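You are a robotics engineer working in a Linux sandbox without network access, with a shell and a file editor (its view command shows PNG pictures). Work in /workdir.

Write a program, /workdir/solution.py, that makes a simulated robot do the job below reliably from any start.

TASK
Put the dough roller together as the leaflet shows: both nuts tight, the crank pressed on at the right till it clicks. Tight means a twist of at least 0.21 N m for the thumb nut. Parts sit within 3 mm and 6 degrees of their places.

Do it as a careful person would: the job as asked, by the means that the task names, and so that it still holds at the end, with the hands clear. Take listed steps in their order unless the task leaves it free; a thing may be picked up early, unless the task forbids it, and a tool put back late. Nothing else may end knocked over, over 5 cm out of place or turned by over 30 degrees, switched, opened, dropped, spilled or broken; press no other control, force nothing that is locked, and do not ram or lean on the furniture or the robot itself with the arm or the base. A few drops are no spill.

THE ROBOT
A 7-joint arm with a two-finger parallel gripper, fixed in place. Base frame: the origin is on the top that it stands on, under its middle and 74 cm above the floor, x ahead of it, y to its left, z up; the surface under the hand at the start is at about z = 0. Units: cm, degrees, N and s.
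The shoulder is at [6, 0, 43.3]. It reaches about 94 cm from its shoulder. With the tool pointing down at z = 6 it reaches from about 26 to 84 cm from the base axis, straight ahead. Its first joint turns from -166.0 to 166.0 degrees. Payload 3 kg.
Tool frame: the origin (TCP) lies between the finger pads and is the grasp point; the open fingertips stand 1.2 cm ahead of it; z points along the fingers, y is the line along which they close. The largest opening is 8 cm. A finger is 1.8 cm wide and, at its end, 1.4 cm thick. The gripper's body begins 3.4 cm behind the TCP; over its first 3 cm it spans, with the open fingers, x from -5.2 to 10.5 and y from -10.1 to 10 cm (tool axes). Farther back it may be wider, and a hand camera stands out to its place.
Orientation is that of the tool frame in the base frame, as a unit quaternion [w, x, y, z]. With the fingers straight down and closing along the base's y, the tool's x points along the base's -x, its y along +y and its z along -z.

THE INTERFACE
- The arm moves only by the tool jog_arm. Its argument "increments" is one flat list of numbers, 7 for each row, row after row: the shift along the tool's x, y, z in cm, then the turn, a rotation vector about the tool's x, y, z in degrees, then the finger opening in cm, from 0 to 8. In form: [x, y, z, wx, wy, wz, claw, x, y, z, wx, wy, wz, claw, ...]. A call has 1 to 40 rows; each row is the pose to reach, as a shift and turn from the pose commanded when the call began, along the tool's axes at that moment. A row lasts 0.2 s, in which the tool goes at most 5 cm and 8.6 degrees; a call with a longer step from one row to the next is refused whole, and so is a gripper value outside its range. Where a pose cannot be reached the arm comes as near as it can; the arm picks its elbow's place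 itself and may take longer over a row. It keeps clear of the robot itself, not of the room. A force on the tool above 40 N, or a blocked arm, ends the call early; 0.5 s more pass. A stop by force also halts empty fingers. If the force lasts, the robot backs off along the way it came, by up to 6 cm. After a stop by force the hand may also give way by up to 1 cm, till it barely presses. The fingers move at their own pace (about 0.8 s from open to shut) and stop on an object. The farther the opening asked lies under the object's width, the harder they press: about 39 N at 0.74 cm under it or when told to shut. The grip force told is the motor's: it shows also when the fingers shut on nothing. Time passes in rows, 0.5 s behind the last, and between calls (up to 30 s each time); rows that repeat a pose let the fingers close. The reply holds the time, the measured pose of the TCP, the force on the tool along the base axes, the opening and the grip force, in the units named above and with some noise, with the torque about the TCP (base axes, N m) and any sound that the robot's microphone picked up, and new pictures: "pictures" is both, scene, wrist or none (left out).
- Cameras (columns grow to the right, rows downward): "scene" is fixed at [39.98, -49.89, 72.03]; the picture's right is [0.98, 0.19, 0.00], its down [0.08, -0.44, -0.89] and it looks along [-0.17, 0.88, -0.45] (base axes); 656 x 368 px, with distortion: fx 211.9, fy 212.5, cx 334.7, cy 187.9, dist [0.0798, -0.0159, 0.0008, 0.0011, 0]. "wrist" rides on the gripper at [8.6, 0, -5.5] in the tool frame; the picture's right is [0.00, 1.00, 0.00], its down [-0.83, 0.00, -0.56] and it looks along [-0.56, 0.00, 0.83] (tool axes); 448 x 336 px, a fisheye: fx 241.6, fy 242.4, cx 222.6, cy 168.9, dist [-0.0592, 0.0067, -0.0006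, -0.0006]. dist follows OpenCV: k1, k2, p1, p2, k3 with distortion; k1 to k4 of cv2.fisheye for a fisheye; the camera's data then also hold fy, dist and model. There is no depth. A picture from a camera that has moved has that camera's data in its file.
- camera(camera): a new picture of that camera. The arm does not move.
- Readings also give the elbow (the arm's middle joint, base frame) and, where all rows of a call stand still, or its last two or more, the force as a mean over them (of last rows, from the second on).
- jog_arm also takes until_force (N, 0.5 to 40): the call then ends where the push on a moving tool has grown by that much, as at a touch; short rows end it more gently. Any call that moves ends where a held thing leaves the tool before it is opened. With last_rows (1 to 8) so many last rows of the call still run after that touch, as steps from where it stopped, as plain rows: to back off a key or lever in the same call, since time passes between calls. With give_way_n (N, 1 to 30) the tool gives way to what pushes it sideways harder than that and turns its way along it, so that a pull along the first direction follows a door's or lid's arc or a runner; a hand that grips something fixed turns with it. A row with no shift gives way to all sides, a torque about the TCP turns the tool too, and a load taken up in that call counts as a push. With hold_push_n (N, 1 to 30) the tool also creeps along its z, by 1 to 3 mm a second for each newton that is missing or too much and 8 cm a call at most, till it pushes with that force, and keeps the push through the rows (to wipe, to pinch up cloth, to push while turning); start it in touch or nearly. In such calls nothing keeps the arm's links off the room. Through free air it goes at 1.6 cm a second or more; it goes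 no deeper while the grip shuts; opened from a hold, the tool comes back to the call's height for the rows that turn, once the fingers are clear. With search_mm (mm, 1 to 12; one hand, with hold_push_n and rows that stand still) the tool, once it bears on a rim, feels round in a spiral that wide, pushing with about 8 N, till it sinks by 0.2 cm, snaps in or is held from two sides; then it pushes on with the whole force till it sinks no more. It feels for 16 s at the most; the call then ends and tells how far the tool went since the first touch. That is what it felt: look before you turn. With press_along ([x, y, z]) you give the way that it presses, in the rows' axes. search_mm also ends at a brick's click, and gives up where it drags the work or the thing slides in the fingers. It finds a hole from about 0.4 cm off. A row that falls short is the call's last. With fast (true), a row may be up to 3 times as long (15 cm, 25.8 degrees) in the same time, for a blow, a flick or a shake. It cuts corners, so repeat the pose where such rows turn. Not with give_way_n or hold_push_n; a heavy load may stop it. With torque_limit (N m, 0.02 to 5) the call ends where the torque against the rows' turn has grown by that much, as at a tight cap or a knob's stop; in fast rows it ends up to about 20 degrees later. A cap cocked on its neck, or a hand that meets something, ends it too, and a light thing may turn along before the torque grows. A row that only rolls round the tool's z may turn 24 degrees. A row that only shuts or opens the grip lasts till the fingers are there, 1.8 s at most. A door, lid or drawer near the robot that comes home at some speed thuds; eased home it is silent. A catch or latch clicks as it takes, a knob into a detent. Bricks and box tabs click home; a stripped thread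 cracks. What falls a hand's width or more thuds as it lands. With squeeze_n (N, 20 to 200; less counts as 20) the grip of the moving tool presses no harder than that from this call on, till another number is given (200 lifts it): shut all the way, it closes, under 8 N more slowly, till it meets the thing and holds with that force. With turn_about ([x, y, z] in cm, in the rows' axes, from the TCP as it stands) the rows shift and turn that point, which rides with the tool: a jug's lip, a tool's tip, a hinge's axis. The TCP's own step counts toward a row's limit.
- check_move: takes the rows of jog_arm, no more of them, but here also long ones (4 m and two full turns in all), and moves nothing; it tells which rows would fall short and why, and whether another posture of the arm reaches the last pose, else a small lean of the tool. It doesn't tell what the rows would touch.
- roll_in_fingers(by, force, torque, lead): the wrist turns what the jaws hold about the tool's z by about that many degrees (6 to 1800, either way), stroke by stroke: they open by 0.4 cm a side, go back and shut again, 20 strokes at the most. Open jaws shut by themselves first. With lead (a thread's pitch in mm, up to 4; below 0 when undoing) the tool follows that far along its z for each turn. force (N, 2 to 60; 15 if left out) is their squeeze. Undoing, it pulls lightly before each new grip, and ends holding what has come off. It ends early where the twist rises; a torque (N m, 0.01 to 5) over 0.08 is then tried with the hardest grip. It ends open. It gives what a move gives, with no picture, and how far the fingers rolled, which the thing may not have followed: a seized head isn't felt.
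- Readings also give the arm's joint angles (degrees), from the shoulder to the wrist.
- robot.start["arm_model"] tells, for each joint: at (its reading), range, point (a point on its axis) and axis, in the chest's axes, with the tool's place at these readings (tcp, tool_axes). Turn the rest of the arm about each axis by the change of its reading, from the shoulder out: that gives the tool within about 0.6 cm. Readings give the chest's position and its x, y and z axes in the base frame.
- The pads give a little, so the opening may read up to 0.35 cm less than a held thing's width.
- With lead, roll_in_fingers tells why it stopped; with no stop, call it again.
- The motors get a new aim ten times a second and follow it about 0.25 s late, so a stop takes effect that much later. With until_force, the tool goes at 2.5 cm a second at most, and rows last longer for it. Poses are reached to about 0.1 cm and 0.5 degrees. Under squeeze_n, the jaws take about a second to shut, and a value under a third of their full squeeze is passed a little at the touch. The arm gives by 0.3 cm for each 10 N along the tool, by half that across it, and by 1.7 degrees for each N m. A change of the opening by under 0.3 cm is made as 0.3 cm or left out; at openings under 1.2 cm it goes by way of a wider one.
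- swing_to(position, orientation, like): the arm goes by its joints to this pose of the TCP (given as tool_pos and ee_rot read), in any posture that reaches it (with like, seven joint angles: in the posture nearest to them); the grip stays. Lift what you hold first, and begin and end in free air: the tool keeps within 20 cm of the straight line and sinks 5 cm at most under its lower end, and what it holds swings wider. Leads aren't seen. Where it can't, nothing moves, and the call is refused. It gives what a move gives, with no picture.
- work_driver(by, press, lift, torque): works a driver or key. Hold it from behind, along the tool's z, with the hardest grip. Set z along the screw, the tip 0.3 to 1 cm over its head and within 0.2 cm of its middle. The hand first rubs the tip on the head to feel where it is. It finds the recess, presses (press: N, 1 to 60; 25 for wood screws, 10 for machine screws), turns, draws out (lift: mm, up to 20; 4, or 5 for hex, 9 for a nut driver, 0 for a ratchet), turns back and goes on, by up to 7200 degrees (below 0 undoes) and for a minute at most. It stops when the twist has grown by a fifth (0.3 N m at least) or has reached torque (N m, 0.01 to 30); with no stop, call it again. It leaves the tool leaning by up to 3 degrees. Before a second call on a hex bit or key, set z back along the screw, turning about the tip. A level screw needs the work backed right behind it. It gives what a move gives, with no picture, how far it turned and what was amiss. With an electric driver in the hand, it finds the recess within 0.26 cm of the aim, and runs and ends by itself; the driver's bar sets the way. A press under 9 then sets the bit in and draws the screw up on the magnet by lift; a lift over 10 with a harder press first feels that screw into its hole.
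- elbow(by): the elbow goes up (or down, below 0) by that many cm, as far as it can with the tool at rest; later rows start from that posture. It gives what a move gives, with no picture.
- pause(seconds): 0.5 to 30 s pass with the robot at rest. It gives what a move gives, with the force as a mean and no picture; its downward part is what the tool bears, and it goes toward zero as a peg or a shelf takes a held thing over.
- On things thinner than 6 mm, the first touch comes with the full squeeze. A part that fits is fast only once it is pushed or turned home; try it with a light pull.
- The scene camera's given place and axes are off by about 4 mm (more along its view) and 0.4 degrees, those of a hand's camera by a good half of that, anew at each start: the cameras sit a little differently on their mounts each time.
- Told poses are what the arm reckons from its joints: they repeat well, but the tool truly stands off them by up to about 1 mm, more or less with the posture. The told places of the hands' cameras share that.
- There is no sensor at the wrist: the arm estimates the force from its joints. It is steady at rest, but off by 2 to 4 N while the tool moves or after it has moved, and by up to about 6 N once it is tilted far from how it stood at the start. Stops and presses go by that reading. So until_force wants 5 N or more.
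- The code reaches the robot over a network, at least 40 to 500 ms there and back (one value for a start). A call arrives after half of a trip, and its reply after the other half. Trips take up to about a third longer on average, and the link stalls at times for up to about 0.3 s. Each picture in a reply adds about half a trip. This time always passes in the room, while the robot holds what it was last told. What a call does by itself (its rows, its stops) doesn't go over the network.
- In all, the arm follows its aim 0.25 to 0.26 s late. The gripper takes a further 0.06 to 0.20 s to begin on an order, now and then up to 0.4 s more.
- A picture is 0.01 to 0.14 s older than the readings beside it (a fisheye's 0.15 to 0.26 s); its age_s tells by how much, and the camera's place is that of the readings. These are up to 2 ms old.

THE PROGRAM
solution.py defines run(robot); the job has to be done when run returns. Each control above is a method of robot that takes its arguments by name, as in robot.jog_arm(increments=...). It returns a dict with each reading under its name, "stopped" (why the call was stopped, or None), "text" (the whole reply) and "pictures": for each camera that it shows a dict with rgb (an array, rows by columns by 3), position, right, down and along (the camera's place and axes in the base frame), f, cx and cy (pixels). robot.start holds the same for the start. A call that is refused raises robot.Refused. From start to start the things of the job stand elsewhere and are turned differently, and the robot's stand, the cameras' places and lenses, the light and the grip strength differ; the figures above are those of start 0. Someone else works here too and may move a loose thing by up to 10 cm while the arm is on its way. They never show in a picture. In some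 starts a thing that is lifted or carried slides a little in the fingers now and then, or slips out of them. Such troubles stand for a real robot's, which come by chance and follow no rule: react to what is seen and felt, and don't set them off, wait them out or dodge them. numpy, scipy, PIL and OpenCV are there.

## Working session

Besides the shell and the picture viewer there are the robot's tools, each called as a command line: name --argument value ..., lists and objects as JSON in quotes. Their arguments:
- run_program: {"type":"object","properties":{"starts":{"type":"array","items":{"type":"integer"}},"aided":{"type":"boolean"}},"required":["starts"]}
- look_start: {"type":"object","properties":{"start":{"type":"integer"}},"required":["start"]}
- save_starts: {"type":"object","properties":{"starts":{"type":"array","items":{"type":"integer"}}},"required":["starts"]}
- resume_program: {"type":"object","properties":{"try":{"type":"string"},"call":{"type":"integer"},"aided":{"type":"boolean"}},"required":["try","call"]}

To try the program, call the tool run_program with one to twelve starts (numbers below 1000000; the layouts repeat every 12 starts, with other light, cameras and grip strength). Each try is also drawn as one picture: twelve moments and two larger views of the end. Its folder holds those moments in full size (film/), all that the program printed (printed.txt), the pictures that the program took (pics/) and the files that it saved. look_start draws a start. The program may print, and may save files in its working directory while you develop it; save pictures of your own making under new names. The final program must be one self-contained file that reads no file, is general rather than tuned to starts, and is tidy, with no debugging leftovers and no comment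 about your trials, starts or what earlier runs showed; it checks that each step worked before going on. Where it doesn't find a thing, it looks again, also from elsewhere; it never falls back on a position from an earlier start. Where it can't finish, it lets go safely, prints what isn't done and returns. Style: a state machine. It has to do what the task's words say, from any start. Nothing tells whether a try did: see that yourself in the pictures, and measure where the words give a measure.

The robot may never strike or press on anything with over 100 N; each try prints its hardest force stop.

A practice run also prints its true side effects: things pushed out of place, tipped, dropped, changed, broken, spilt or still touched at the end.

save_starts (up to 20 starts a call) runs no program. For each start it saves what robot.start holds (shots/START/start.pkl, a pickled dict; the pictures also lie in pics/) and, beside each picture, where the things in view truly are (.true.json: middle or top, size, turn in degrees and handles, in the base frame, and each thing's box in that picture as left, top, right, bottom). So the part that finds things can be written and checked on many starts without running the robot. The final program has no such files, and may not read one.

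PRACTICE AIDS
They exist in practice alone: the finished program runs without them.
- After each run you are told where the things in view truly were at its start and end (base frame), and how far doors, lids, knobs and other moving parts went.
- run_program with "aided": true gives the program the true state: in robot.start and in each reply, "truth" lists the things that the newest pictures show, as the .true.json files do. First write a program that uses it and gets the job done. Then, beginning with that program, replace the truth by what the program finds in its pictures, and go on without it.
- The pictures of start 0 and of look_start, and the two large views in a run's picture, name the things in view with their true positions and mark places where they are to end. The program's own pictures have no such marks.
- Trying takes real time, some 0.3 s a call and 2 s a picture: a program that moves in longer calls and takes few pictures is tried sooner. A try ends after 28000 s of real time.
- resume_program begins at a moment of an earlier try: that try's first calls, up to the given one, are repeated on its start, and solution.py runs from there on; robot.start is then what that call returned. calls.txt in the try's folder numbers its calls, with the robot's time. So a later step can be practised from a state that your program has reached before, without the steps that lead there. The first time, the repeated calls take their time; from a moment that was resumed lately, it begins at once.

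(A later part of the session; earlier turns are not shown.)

View /workdir/tmp/sc.png

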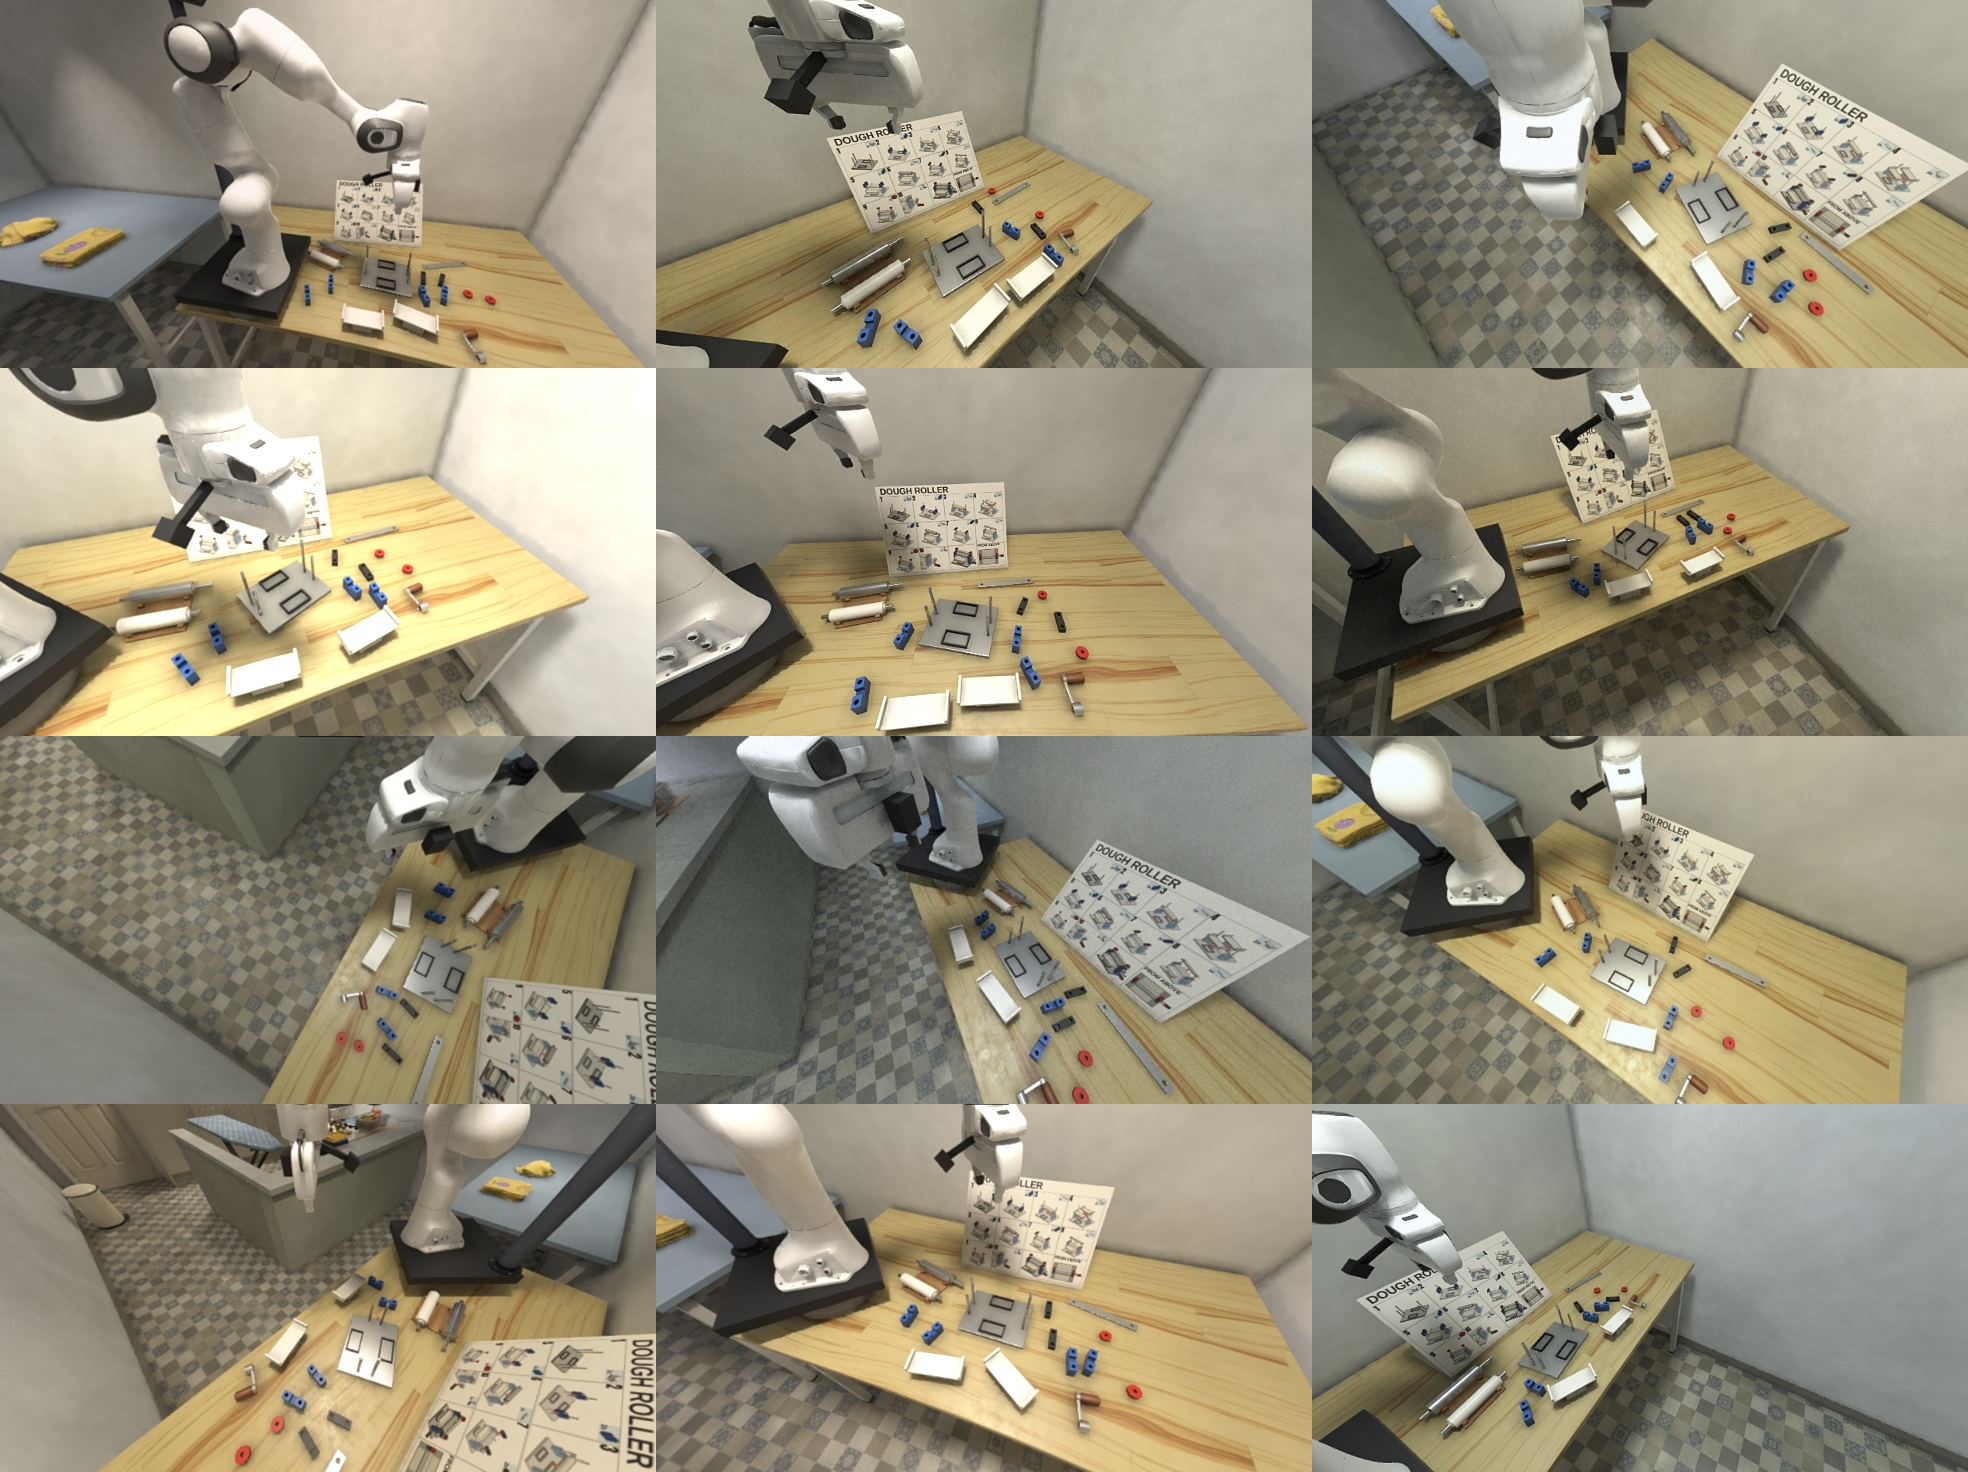

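View /workdir/tmp/wr.png

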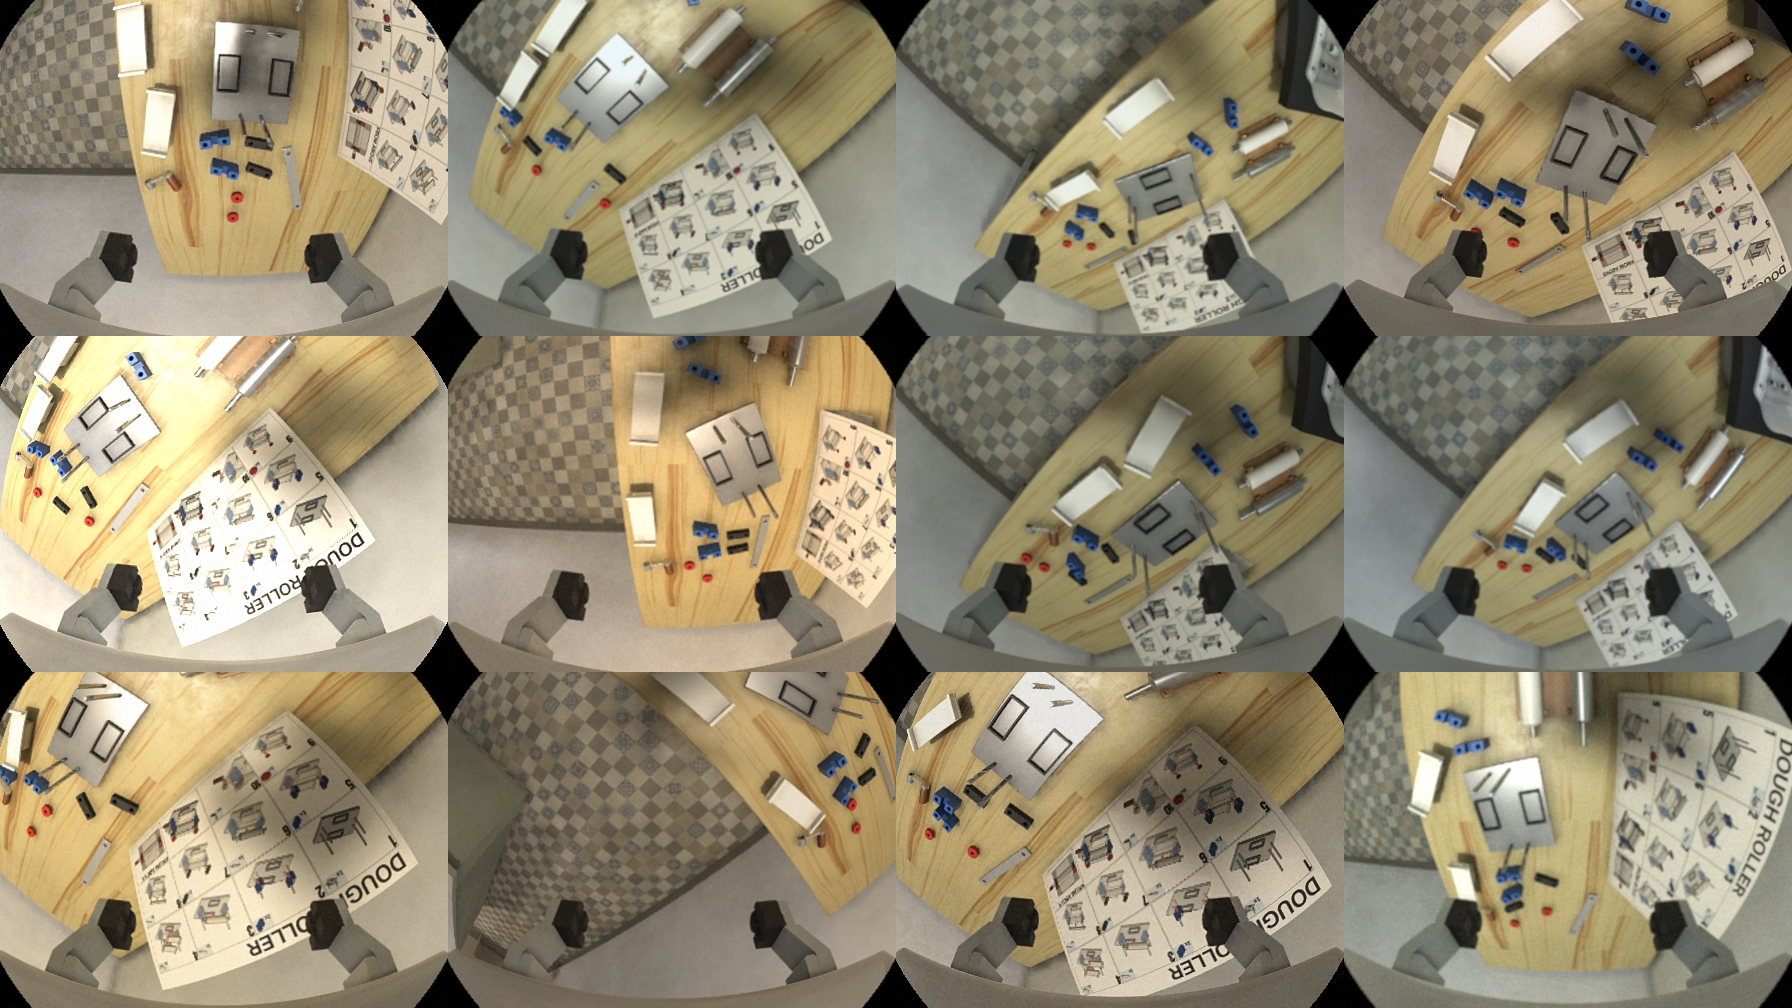

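```bash
cd /workdir; mkdir -p dev; cat > dev/lib0.py <<'E'
import numpy as np, cv2, pickle, json
from scipy.spatial.transform import Rotation as Rot
def unit(v):
    v=np.asarray(v,float); return v/np.linalg.norm(v)
def q2R(q): return Rot.from_quat([q[1],q[2],q[3],q[0]]).as_matrix()
def R2q(R):
    x,y,z,w=Rot.from_matrix(R).as_quat(); return [float(w),float(x),float(y),float(z)]
def Rz(d): return Rot.from_euler('z',d,degrees=True).as_matrix()
def Rx(d): return Rot.from_euler('x',d,degrees=True).as_matrix()
def Ry(d): return Rot.from_euler('y',d,degrees=True).as_matrix()
DOWN=np.diag([-1.,1.,-1.])
CAM_P=np.array([8.6,0,-5.5]); CAM_R=np.array([[0,1,0],[-.827,0,-.562],[-.562,0,.827]]).T
class Arm:
    def __init__(s,robot):
        s.r=robot; s.last=robot.start
        s.p=np.array(s.last['tool_pos']); s.R=q2R(s.last['ee_rot']); s.g=s.last['grip_width']; s.n=0
    def sync(s):
        s.p=np.array(s.last['tool_pos']); s.R=q2R(s.last['ee_rot'])
    def move(s,p=None,R=None,g=None,step=4.,rstep=8.,hold=0,**kw):
        p=s.p if p is None else np.asarray(p,float); R=s.R if R is None else R
        g=s.g if g is None else g
        while True:
            d=s.R.T@(p-s.p); w=Rot.from_matrix(s.R.T@R).as_rotvec(degrees=True)
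            n=max(1,int(np.ceil(max(np.linalg.norm(d)/step,np.linalg.norm(w)/rstep))))
            m=min(n,40-hold)
            rows=[[*(d*i/n),*(w*i/n),g] for i in range(1,m+1)]
            if m==n: rows+= [rows[-1]]*hold
            s.last=s.r.jog_arm(increments=[float(x) for r in rows for x in r],**kw)
            s.g=g
            if s.last['stopped']:
                print('stopped',s.last['stopped']); s.sync(); return s.last
            s.p=s.p+s.R@(d*m/n); s.R=s.R@Rot.from_rotvec(w*m/n,degrees=True).as_matrix()
            if m==n: return s.last
    def swing(s,p,R,**kw):
        s.last=s.r.swing_to(position=[float(x) for x in p],orientation=R2q(R),**kw); s.p=np.array(p,float); s.R=R
        if s.last['stopped']: print('swing stopped',s.last['stopped']); s.sync()
        return s.last
    def snap(s,name,cam='wrist'):
        r=s.r.camera(camera=cam)
        pic=dict(r['pictures'][cam]); pic['tool_pos']=s.last['tool_pos']; pic['ee_rot']=s.last['ee_rot']; pic['truth']=r.get('truth')
        pickle.dump(pic,open(name+'.pkl','wb'))
        return pic
def campose(target,along,dist,up):
    a=unit(along); dn=-np.asarray(up,float); dn=unit(dn-a*(dn@a)); r=np.cross(dn,a)
    C=np.array([r,dn,a]).T; R=C@CAM_R.T
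    R=Rot.from_matrix(R).as_matrix()
    return np.asarray(target)-a*dist-R@CAM_P,R
E
cat > dev/e1.py <<'E'
def run(robot):
    A=Arm(robot)
    print(robot.start.get('truth'))
    # leaflet
    for i,(t,d) in enumerate([((46,44,14),32),((35,47,19),17),((46,47,19),17),((57,47,19),17),((35,41,9),17),((46,41,9),17),((57,41,9),17)]):
        p,R=campose(t,(0,.6,-.8),d,(0,-1,0))
        print(p)
        if i: A.move(p+[0,0,0],R,hold=2)
        else: A.move(p,R,hold=2)
        print(A.last['text'])
        pic=A.snap('leaf%d'%i)
        if i==0:
            print(pic['truth'])
            break
E
cat dev/lib0.py dev/e1.py > solution.py
```

```text
(no output)
```

run_program --starts '[0]' --aided true

```text
start 0: the program ran to its end; ended at 4 s after 2 calls; force stops 0; side effects: none; picture: runs/003_start0/film.png
truly, at the start (base frame, cm): roller base middle [47.9, 14.9, 6.5], turned -3.0 degrees; bearing block middle [27.1, 5.9, 1.9], turned 10.0 degrees; bearing block middle [19.7, -0.2, 1.9], turned 22.0 degrees; bearing block middle [60.8, 7.8, 1.9], turned 12.0 degrees; bearing block middle [67.8, 9.7, 1.9], turned -18.0 degrees; plain roller middle [22.0, 17.3, 2.3], turned 72.0 degrees; drive roller middle [25.5, 24.8, 2.3], turned -108.0 degrees; dough shelf middle [40.0, -6.1, 3.1], turned 0.0 degrees; top block middle [62.3, 16.7, 0.8], turned -10.0 degrees; dough shelf middle [55.9, -2.5, 3.1], turned -13.0 degrees; top block middle [69.0, 17.3, 0.8], turned -22.0 degrees; tie bar middle [72.3, 25.9, 0.4], turned 18.0 degrees; thumb nut middle [83.2, 11.9, 0.8], turned -1.0 degrees; thumb nut middle [76.5, 12.7, 0.8], turned 16.0 degrees; roller crank middle [73.0, -4.5, 1.1], turned 115.0 degrees
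truly, at the end (base frame, cm): roller base middle [47.9, 14.9, 6.5], turned -3.0 degrees; bearing block middle [27.1, 5.9, 1.9], turned 10.0 degrees; bearing block middle [19.7, -0.2, 1.9], turned 22.0 degrees; bearing block middle [60.8, 7.8, 1.9], turned 12.0 degrees; bearing block middle [67.8, 9.7, 1.9], turned -18.0 degrees; plain roller middle [22.0, 17.3, 2.3], turned 72.0 degrees; drive roller middle [25.5, 24.8, 2.3], turned -108.0 degrees; dough shelf middle [40.0, -6.1, 3.1], turned 0.0 degrees; top block middle [62.3, 16.7, 0.8], turned -10.0 degrees; dough shelf middle [55.9, -2.5, 3.1], turned -13.0 degrees; top block middle [69.0, 17.3, 0.8], turned -22.0 degrees; tie bar middle [72.3, 25.9, 0.4], turned 18.0 degrees; thumb nut middle [83.2, 11.9, 0.8], turned -1.0 degrees; thumb nut middle [76.5, 12.7, 0.8], turned 16.0 degrees; roller crank middle [73.0, -4.5, 1.1], turned 115.0 degrees; roller leaflet middle [43.2, 43.5, 13.3], turned 4.0 degrees
33.67, 34.5]
ee_rot: [0.014, -0.706, 0.708, 0.015]
force: [1.1, -0.6, -1.1]
mean force: [0.86, -0.43, -1.05]
torque: [-0.03, 0.16, -0.01]
grip_width: 8.0
finger_force: 0.0
joint angles: [29.7, 1.2, 10.0, 131.1, 2.4, 46.2, -51.9]
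elbow: [12.91, 5.6, 74.71]
joints allow a turn about the tool's z of: [170.0, -150.0]
chest position: [0.0, -0.01, 43.3]
chest axes: [[1.0, 0.0, 0.0], [0.0, 1.0, 0.0], [0.0, 0.0, 1.0]]
[{'name': 'roller base', 'centre': [47.9, 14.9, 6.5], 'size': [19.0, 15.0, 13.0], 'yaw': -3.0, 'tilt': 0, 'foot_top_z': [0.0, 13.0]}, {'name': 'bearing block', 'centre': [27.1, 5.9, 1.9], 'size': [1.8, 5.8, 3.7], 'yaw': 10.0, 'tilt': 0, 'foot_top_z': [0.0, 3.7]}, {'name': 'bearing block', 'centre': [19.7, -0.2, 1.9], 'size': [1.8, 5.8, 3.7], 'yaw': 22.0, 'tilt': 0, 'foot_top_z': [0.0, 3.7]}, {'name': 'bearing block', 'centre': [60.8, 7.8, 1.9], 'size': [1.8, 5.8, 3.7], 'yaw': 12.0, 'tilt': 0, 'foot_top_z': [0.0, 3.7]}, {'name': 'bearing block', 'centre': [67.8, 9.7, 1.9], 'size': [1.8, 5.8, 3.7], 'yaw': -18.0, 'tilt': 0, 'foot_top_z': [0.0, 3.7]}, {'name': 'plain roller', 'centre': [22.0, 17.3, 2.3], 'size': [3.5, 3.5, 18.4], 'yaw': 72.0, 'tilt': 90, 'foot_top_z': [0.5, 4.2]}, {'name': 'drive roller', 'centre': [25.5, 24.8, 2.3], 'size': [3.5, 3.5, 20.5], 'yaw': -108.0, 'tilt': 90, 'foot_top_z': [0.5, 4.2]}, {'name': 'dough shelf', 'centre': [40.0, -6.1, 3.1], 'size': [12.8, 5.0, 6.1], 'yaw': 0.0, 'tilt': 0, 'foot_top_z': [0.0, 6.1]}, {'name': 'top block', 'centre': [62.3, 16.7, 0.8], 'size': [1.8, 5.8, 1.6], 'yaw': -10.0, 'tilt': 0, 'foot_top_z': [0.0, 1.6]}, {'name': 'dough shelf', 'centre': [55.9, -2.5, 3.1], 'size': [12.8, 5.0, 6.1], 'yaw': -13.0, 'tilt': 0, 'foot_top_z': [0.0, 6.1]}, {'name': 'top block', 'centre': [69.0, 17.3, 0.8], 'size': [1.8, 5.8, 1.6], 'yaw': -22.0, 'tilt': 0, 'foot_top_z': [0.0, 1.6]}, {'name': 'tie bar', 'centre': [72.3, 25.9, 0.4], 'size': [19.0, 2.2, 0.8], 'yaw': 18.0, 'tilt': 0, 'foot_top_z': [0.0, 0.8]}, {'name': 'thumb nut', 'centre': [83.2, 11.9, 0.8], 'size':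 [3.0, 3.0, 1.6], 'yaw': -1.0, 'tilt': 0, 'foot_top_z': [0.0, 1.6]}, {'name': 'thumb nut', 'centre': [76.5, 12.7, 0.8], 'size': [3.0, 3.0, 1.6], 'yaw': 16.0, 'tilt': 0, 'foot_top_z': [0.0, 1.6]}, {'name': 'roller crank', 'centre': [73.0, -4.5, 1.1], 'size': [7.7, 2.2, 5.0], 'yaw': 115.0, 'tilt': 90, 'foot_top_z': [0.0, 2.2]}, {'name': 'roller leaflet', 'centre': [43.2, 43.5, 13.3], 'size': [42.0, 19.3, 26.5], 'yaw': 4.0, 'tilt': 0, 'foot_top_z': [0.0, 26.5]}]
```

```bash
cd /workdir; ls -R runs/003_start0; cat runs/003_start0/calls.txt | cut -c1-300; cat runs/003_start0/pics/*.json
```

```text
runs/003_start0:
calls.txt
film
film.png
leaf0.pkl
pics
printed.txt
solution.py

runs/003_start0/film:
00_0s.png
01_0s.png
02_0s.png
03_0s.png
04_0s.png
05_0s.png
06_4s.png
07_4s.png
08_4s.png
09_4s.png
10_4s.png
11_4s.png

runs/003_start0/pics:
000_scene.json
000_scene.png
000_wrist.json
000_wrist.png
002_wrist.json
002_wrist.png
1 3.4 s jog_arm
2 3.7 s camera
{"position": [39.98, -49.89, 72.03], "right": [0.9825, 0.1861, 0.0], "down": [0.0832, -0.4393, -0.8945], "along": [-0.1665, 0.8788, -0.4471], "f": 211.9, "cx": 334.7, "cy": 187.9, "fy": 212.5, "dist": [0.0798, -0.0159, 0.0008, 0.0011, 0], "model": "radial", "age_s": 0.05}{"position": [39.04, 8.95, 44.16], "right": [0.0004, 1.0, 0.0003], "down": [0.8253, -0.0005, 0.5648], "along": [0.5648, 0.0001, -0.8253], "f": 241.6, "cx": 222.6, "cy": 168.9, "fy": 242.4, "dist": [-0.0592, 0.0067, -0.0006, -0.0006], "model": "fisheye", "age_s": 0.225}{"position": [45.82, 24.75, 39.57], "right": [-1.0, 0.0011, -0.0006], "down": [0.0005, 0.802, 0.5973], "along": [0.0012, 0.5973, -0.802], "f": 241.6, "cx": 222.6, "cy": 168.9, "fy": 242.4, "dist": [-0.0592, 0.0067, -0.0006, -0.0006], "model": "fisheye", "age_s": 0.213}
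```

View /workdir/runs/003_start0/film.png

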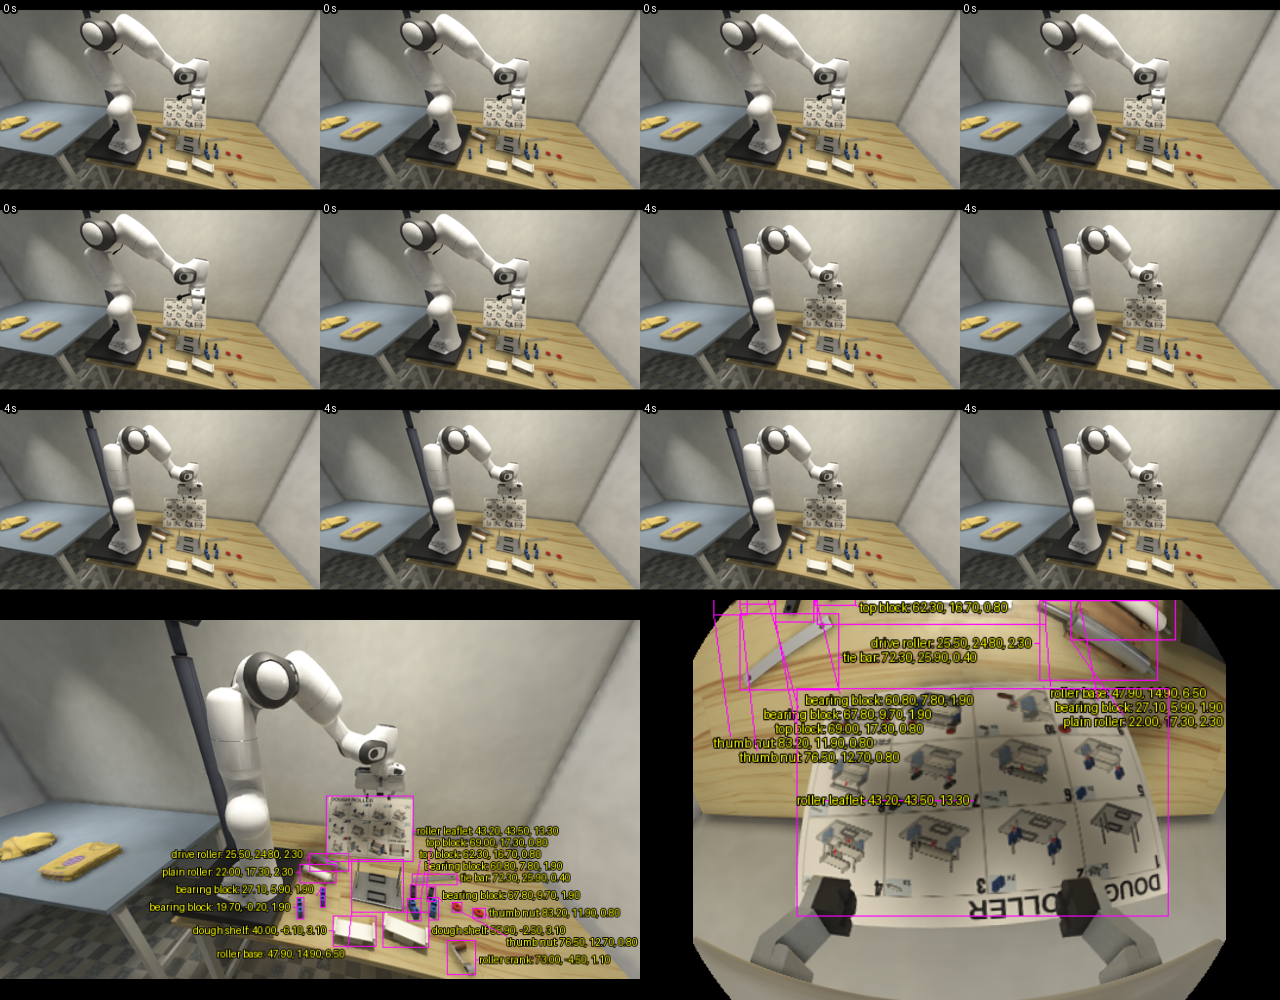

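```bash
cd /workdir; cat > dev/e1.py <<'E'
def run(robot):
    A=Arm(robot)
    c=np.array([43.2,43.5,13.3]); Q=Rz(4)
    u=Q@[1,0,0]; v=Q@unit([0,19.3,26.5]); n=np.cross(u,v)
    k=0
    for j,b in enumerate((8,-1.5,-9.5)):
        for i,a in enumerate((-15.5,-5.2,5.2,15.5)):
            t=c+a*u+b*v
            al=-n if j<2 else unit(-n+[0,0,-.2])
            p,R=campose(t,al,13.5,-v)
            if k==0: A.move(p+n*8,R)
            r=A.move(p,R,hold=2)
            print(np.round(p,1),r['tool_pos'],r['force'])
            A.snap('leaf%d'%k);k+=1
E
cat dev/lib0.py dev/e1.py > solution.py
```

```text
(no output)
```

run_program --starts '[0]'

```text
start 0: the program ran to its end; ended at 31 s after 25 calls; force stops 0; side effects: none; picture: runs/004_start0/film.png
truly, at the start (base frame, cm): roller base middle [47.9, 14.9, 6.5], turned -3.0 degrees; bearing block middle [27.1, 5.9, 1.9], turned 10.0 degrees; bearing block middle [19.7, -0.2, 1.9], turned 22.0 degrees; bearing block middle [60.8, 7.8, 1.9], turned 12.0 degrees; bearing block middle [67.8, 9.7, 1.9], turned -18.0 degrees; plain roller middle [22.0, 17.3, 2.3], turned 72.0 degrees; drive roller middle [25.5, 24.8, 2.3], turned -108.0 degrees; dough shelf middle [40.0, -6.1, 3.1], turned 0.0 degrees; top block middle [62.3, 16.7, 0.8], turned -10.0 degrees; dough shelf middle [55.9, -2.5, 3.1], turned -13.0 degrees; top block middle [69.0, 17.3, 0.8], turned -22.0 degrees; tie bar middle [72.3, 25.9, 0.4], turned 18.0 degrees; thumb nut middle [83.2, 11.9, 0.8], turned -1.0 degrees; thumb nut middle [76.5, 12.7, 0.8], turned 16.0 degrees; roller crank middle [73.0, -4.5, 1.1], turned 115.0 degrees
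truly, at the end (base frame, cm): roller base middle [47.9, 14.9, 6.5], turned -3.0 degrees; bearing block middle [27.1, 5.9, 1.9], turned 10.0 degrees; bearing block middle [19.7, -0.2, 1.9], turned 22.0 degrees; bearing block middle [60.8, 7.8, 1.9], turned 12.0 degrees; bearing block middle [67.8, 9.7, 1.9], turned -18.0 degrees; plain roller middle [22.0, 17.3, 2.3], turned 72.0 degrees; drive roller middle [25.5, 24.8, 2.3], turned -108.0 degrees; dough shelf middle [40.0, -6.1, 3.1], turned 0.0 degrees; top block middle [62.3, 16.7, 0.8], turned -10.0 degrees; dough shelf middle [55.9, -2.5, 3.1], turned -13.0 degrees; top block middle [69.0, 17.3, 0.8], turned -22.0 degrees; tie bar middle [72.3, 25.9, 0.4], turned 18.0 degrees; thumb nut middle [83.2, 11.9, 0.8], turned -1.0 degrees; thumb nut middle [76.5, 12.7, 0.8], turned 16.0 degrees; roller crank middle [73.0, -4.5, 1.1], turned 115.0 degrees; roller leaflet middle [43.6, 44.6, 13.3], turned 3.0 degrees
[27.5 46.2 25.4] [27.39, 46.1, 25.51] [0.3, -1.8, -0.2]
[37.8 46.9 25.4] [37.7, 46.87, 25.48] [-0.5, 0.8, -1.2]
[48.1 47.6 25.4] [48.07, 47.6, 25.45] [-1.0, -0.9, -0.6]
[58.4 48.3 25.4] [58.32, 48.35, 25.49] [-0.4, -1.2, -1.8]
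[27.9 40.6 17.8] [27.76, 40.49, 17.81] [0.1, 0.6, -0.2]
[38.1 41.3 17.8] [38.07, 41.28, 17.77] [-0.3, -0.1, -0.1]
[48.5 42.  17.8] [48.45, 42.02, 17.81] [-0.9, -0.3, -0.3]
[58.8 42.7 17.8] [58.72, 42.75, 17.71] [-1.3, 0.5, 0.2]
[28.1 36.7 11.4] [28.07, 36.64, 11.39] [-0.4, 0.5, -0.7]
[38.4 37.4 11.4] [38.33, 37.41, 11.43] [-0.4, -0.5, -1.0]
[48.8 38.1 11.4] [48.68, 38.07, 11.41] [0.2, 0.1, -1.5]
[59.1 38.9 11.4] [58.97, 38.9, 11.35] [0.6, -1.1, -1.8]
```

```bash
cd /workdir; cat > tmp/leaf.py <<'E'
import pickle,numpy as np,cv2
ims=[]
for k in range(12):
    p=pickle.load(open(f'runs/004_start0/leaf{k}.pkl','rb'))
    im=p['rgb'][::-1,::-1].astype(np.float32)
    im=im[40:320,70:380]
    im=np.clip(im/np.percentile(im.reshape(-1,3),90,axis=0)*235,0,255).astype(np.uint8)
    ims.append(cv2.resize(im,None,fx=2.5,fy=2.5,interpolation=cv2.INTER_CUBIC)[...,::-1])
for j in range(3):
    a=ims[j*4:j*4+4]
    cv2.imwrite(f'tmp/leaf{j}.png',np.vstack([np.hstack(a[:2]),np.hstack(a[2:])]))
E
python3 tmp/leaf.py
```

```text
(no output)
```

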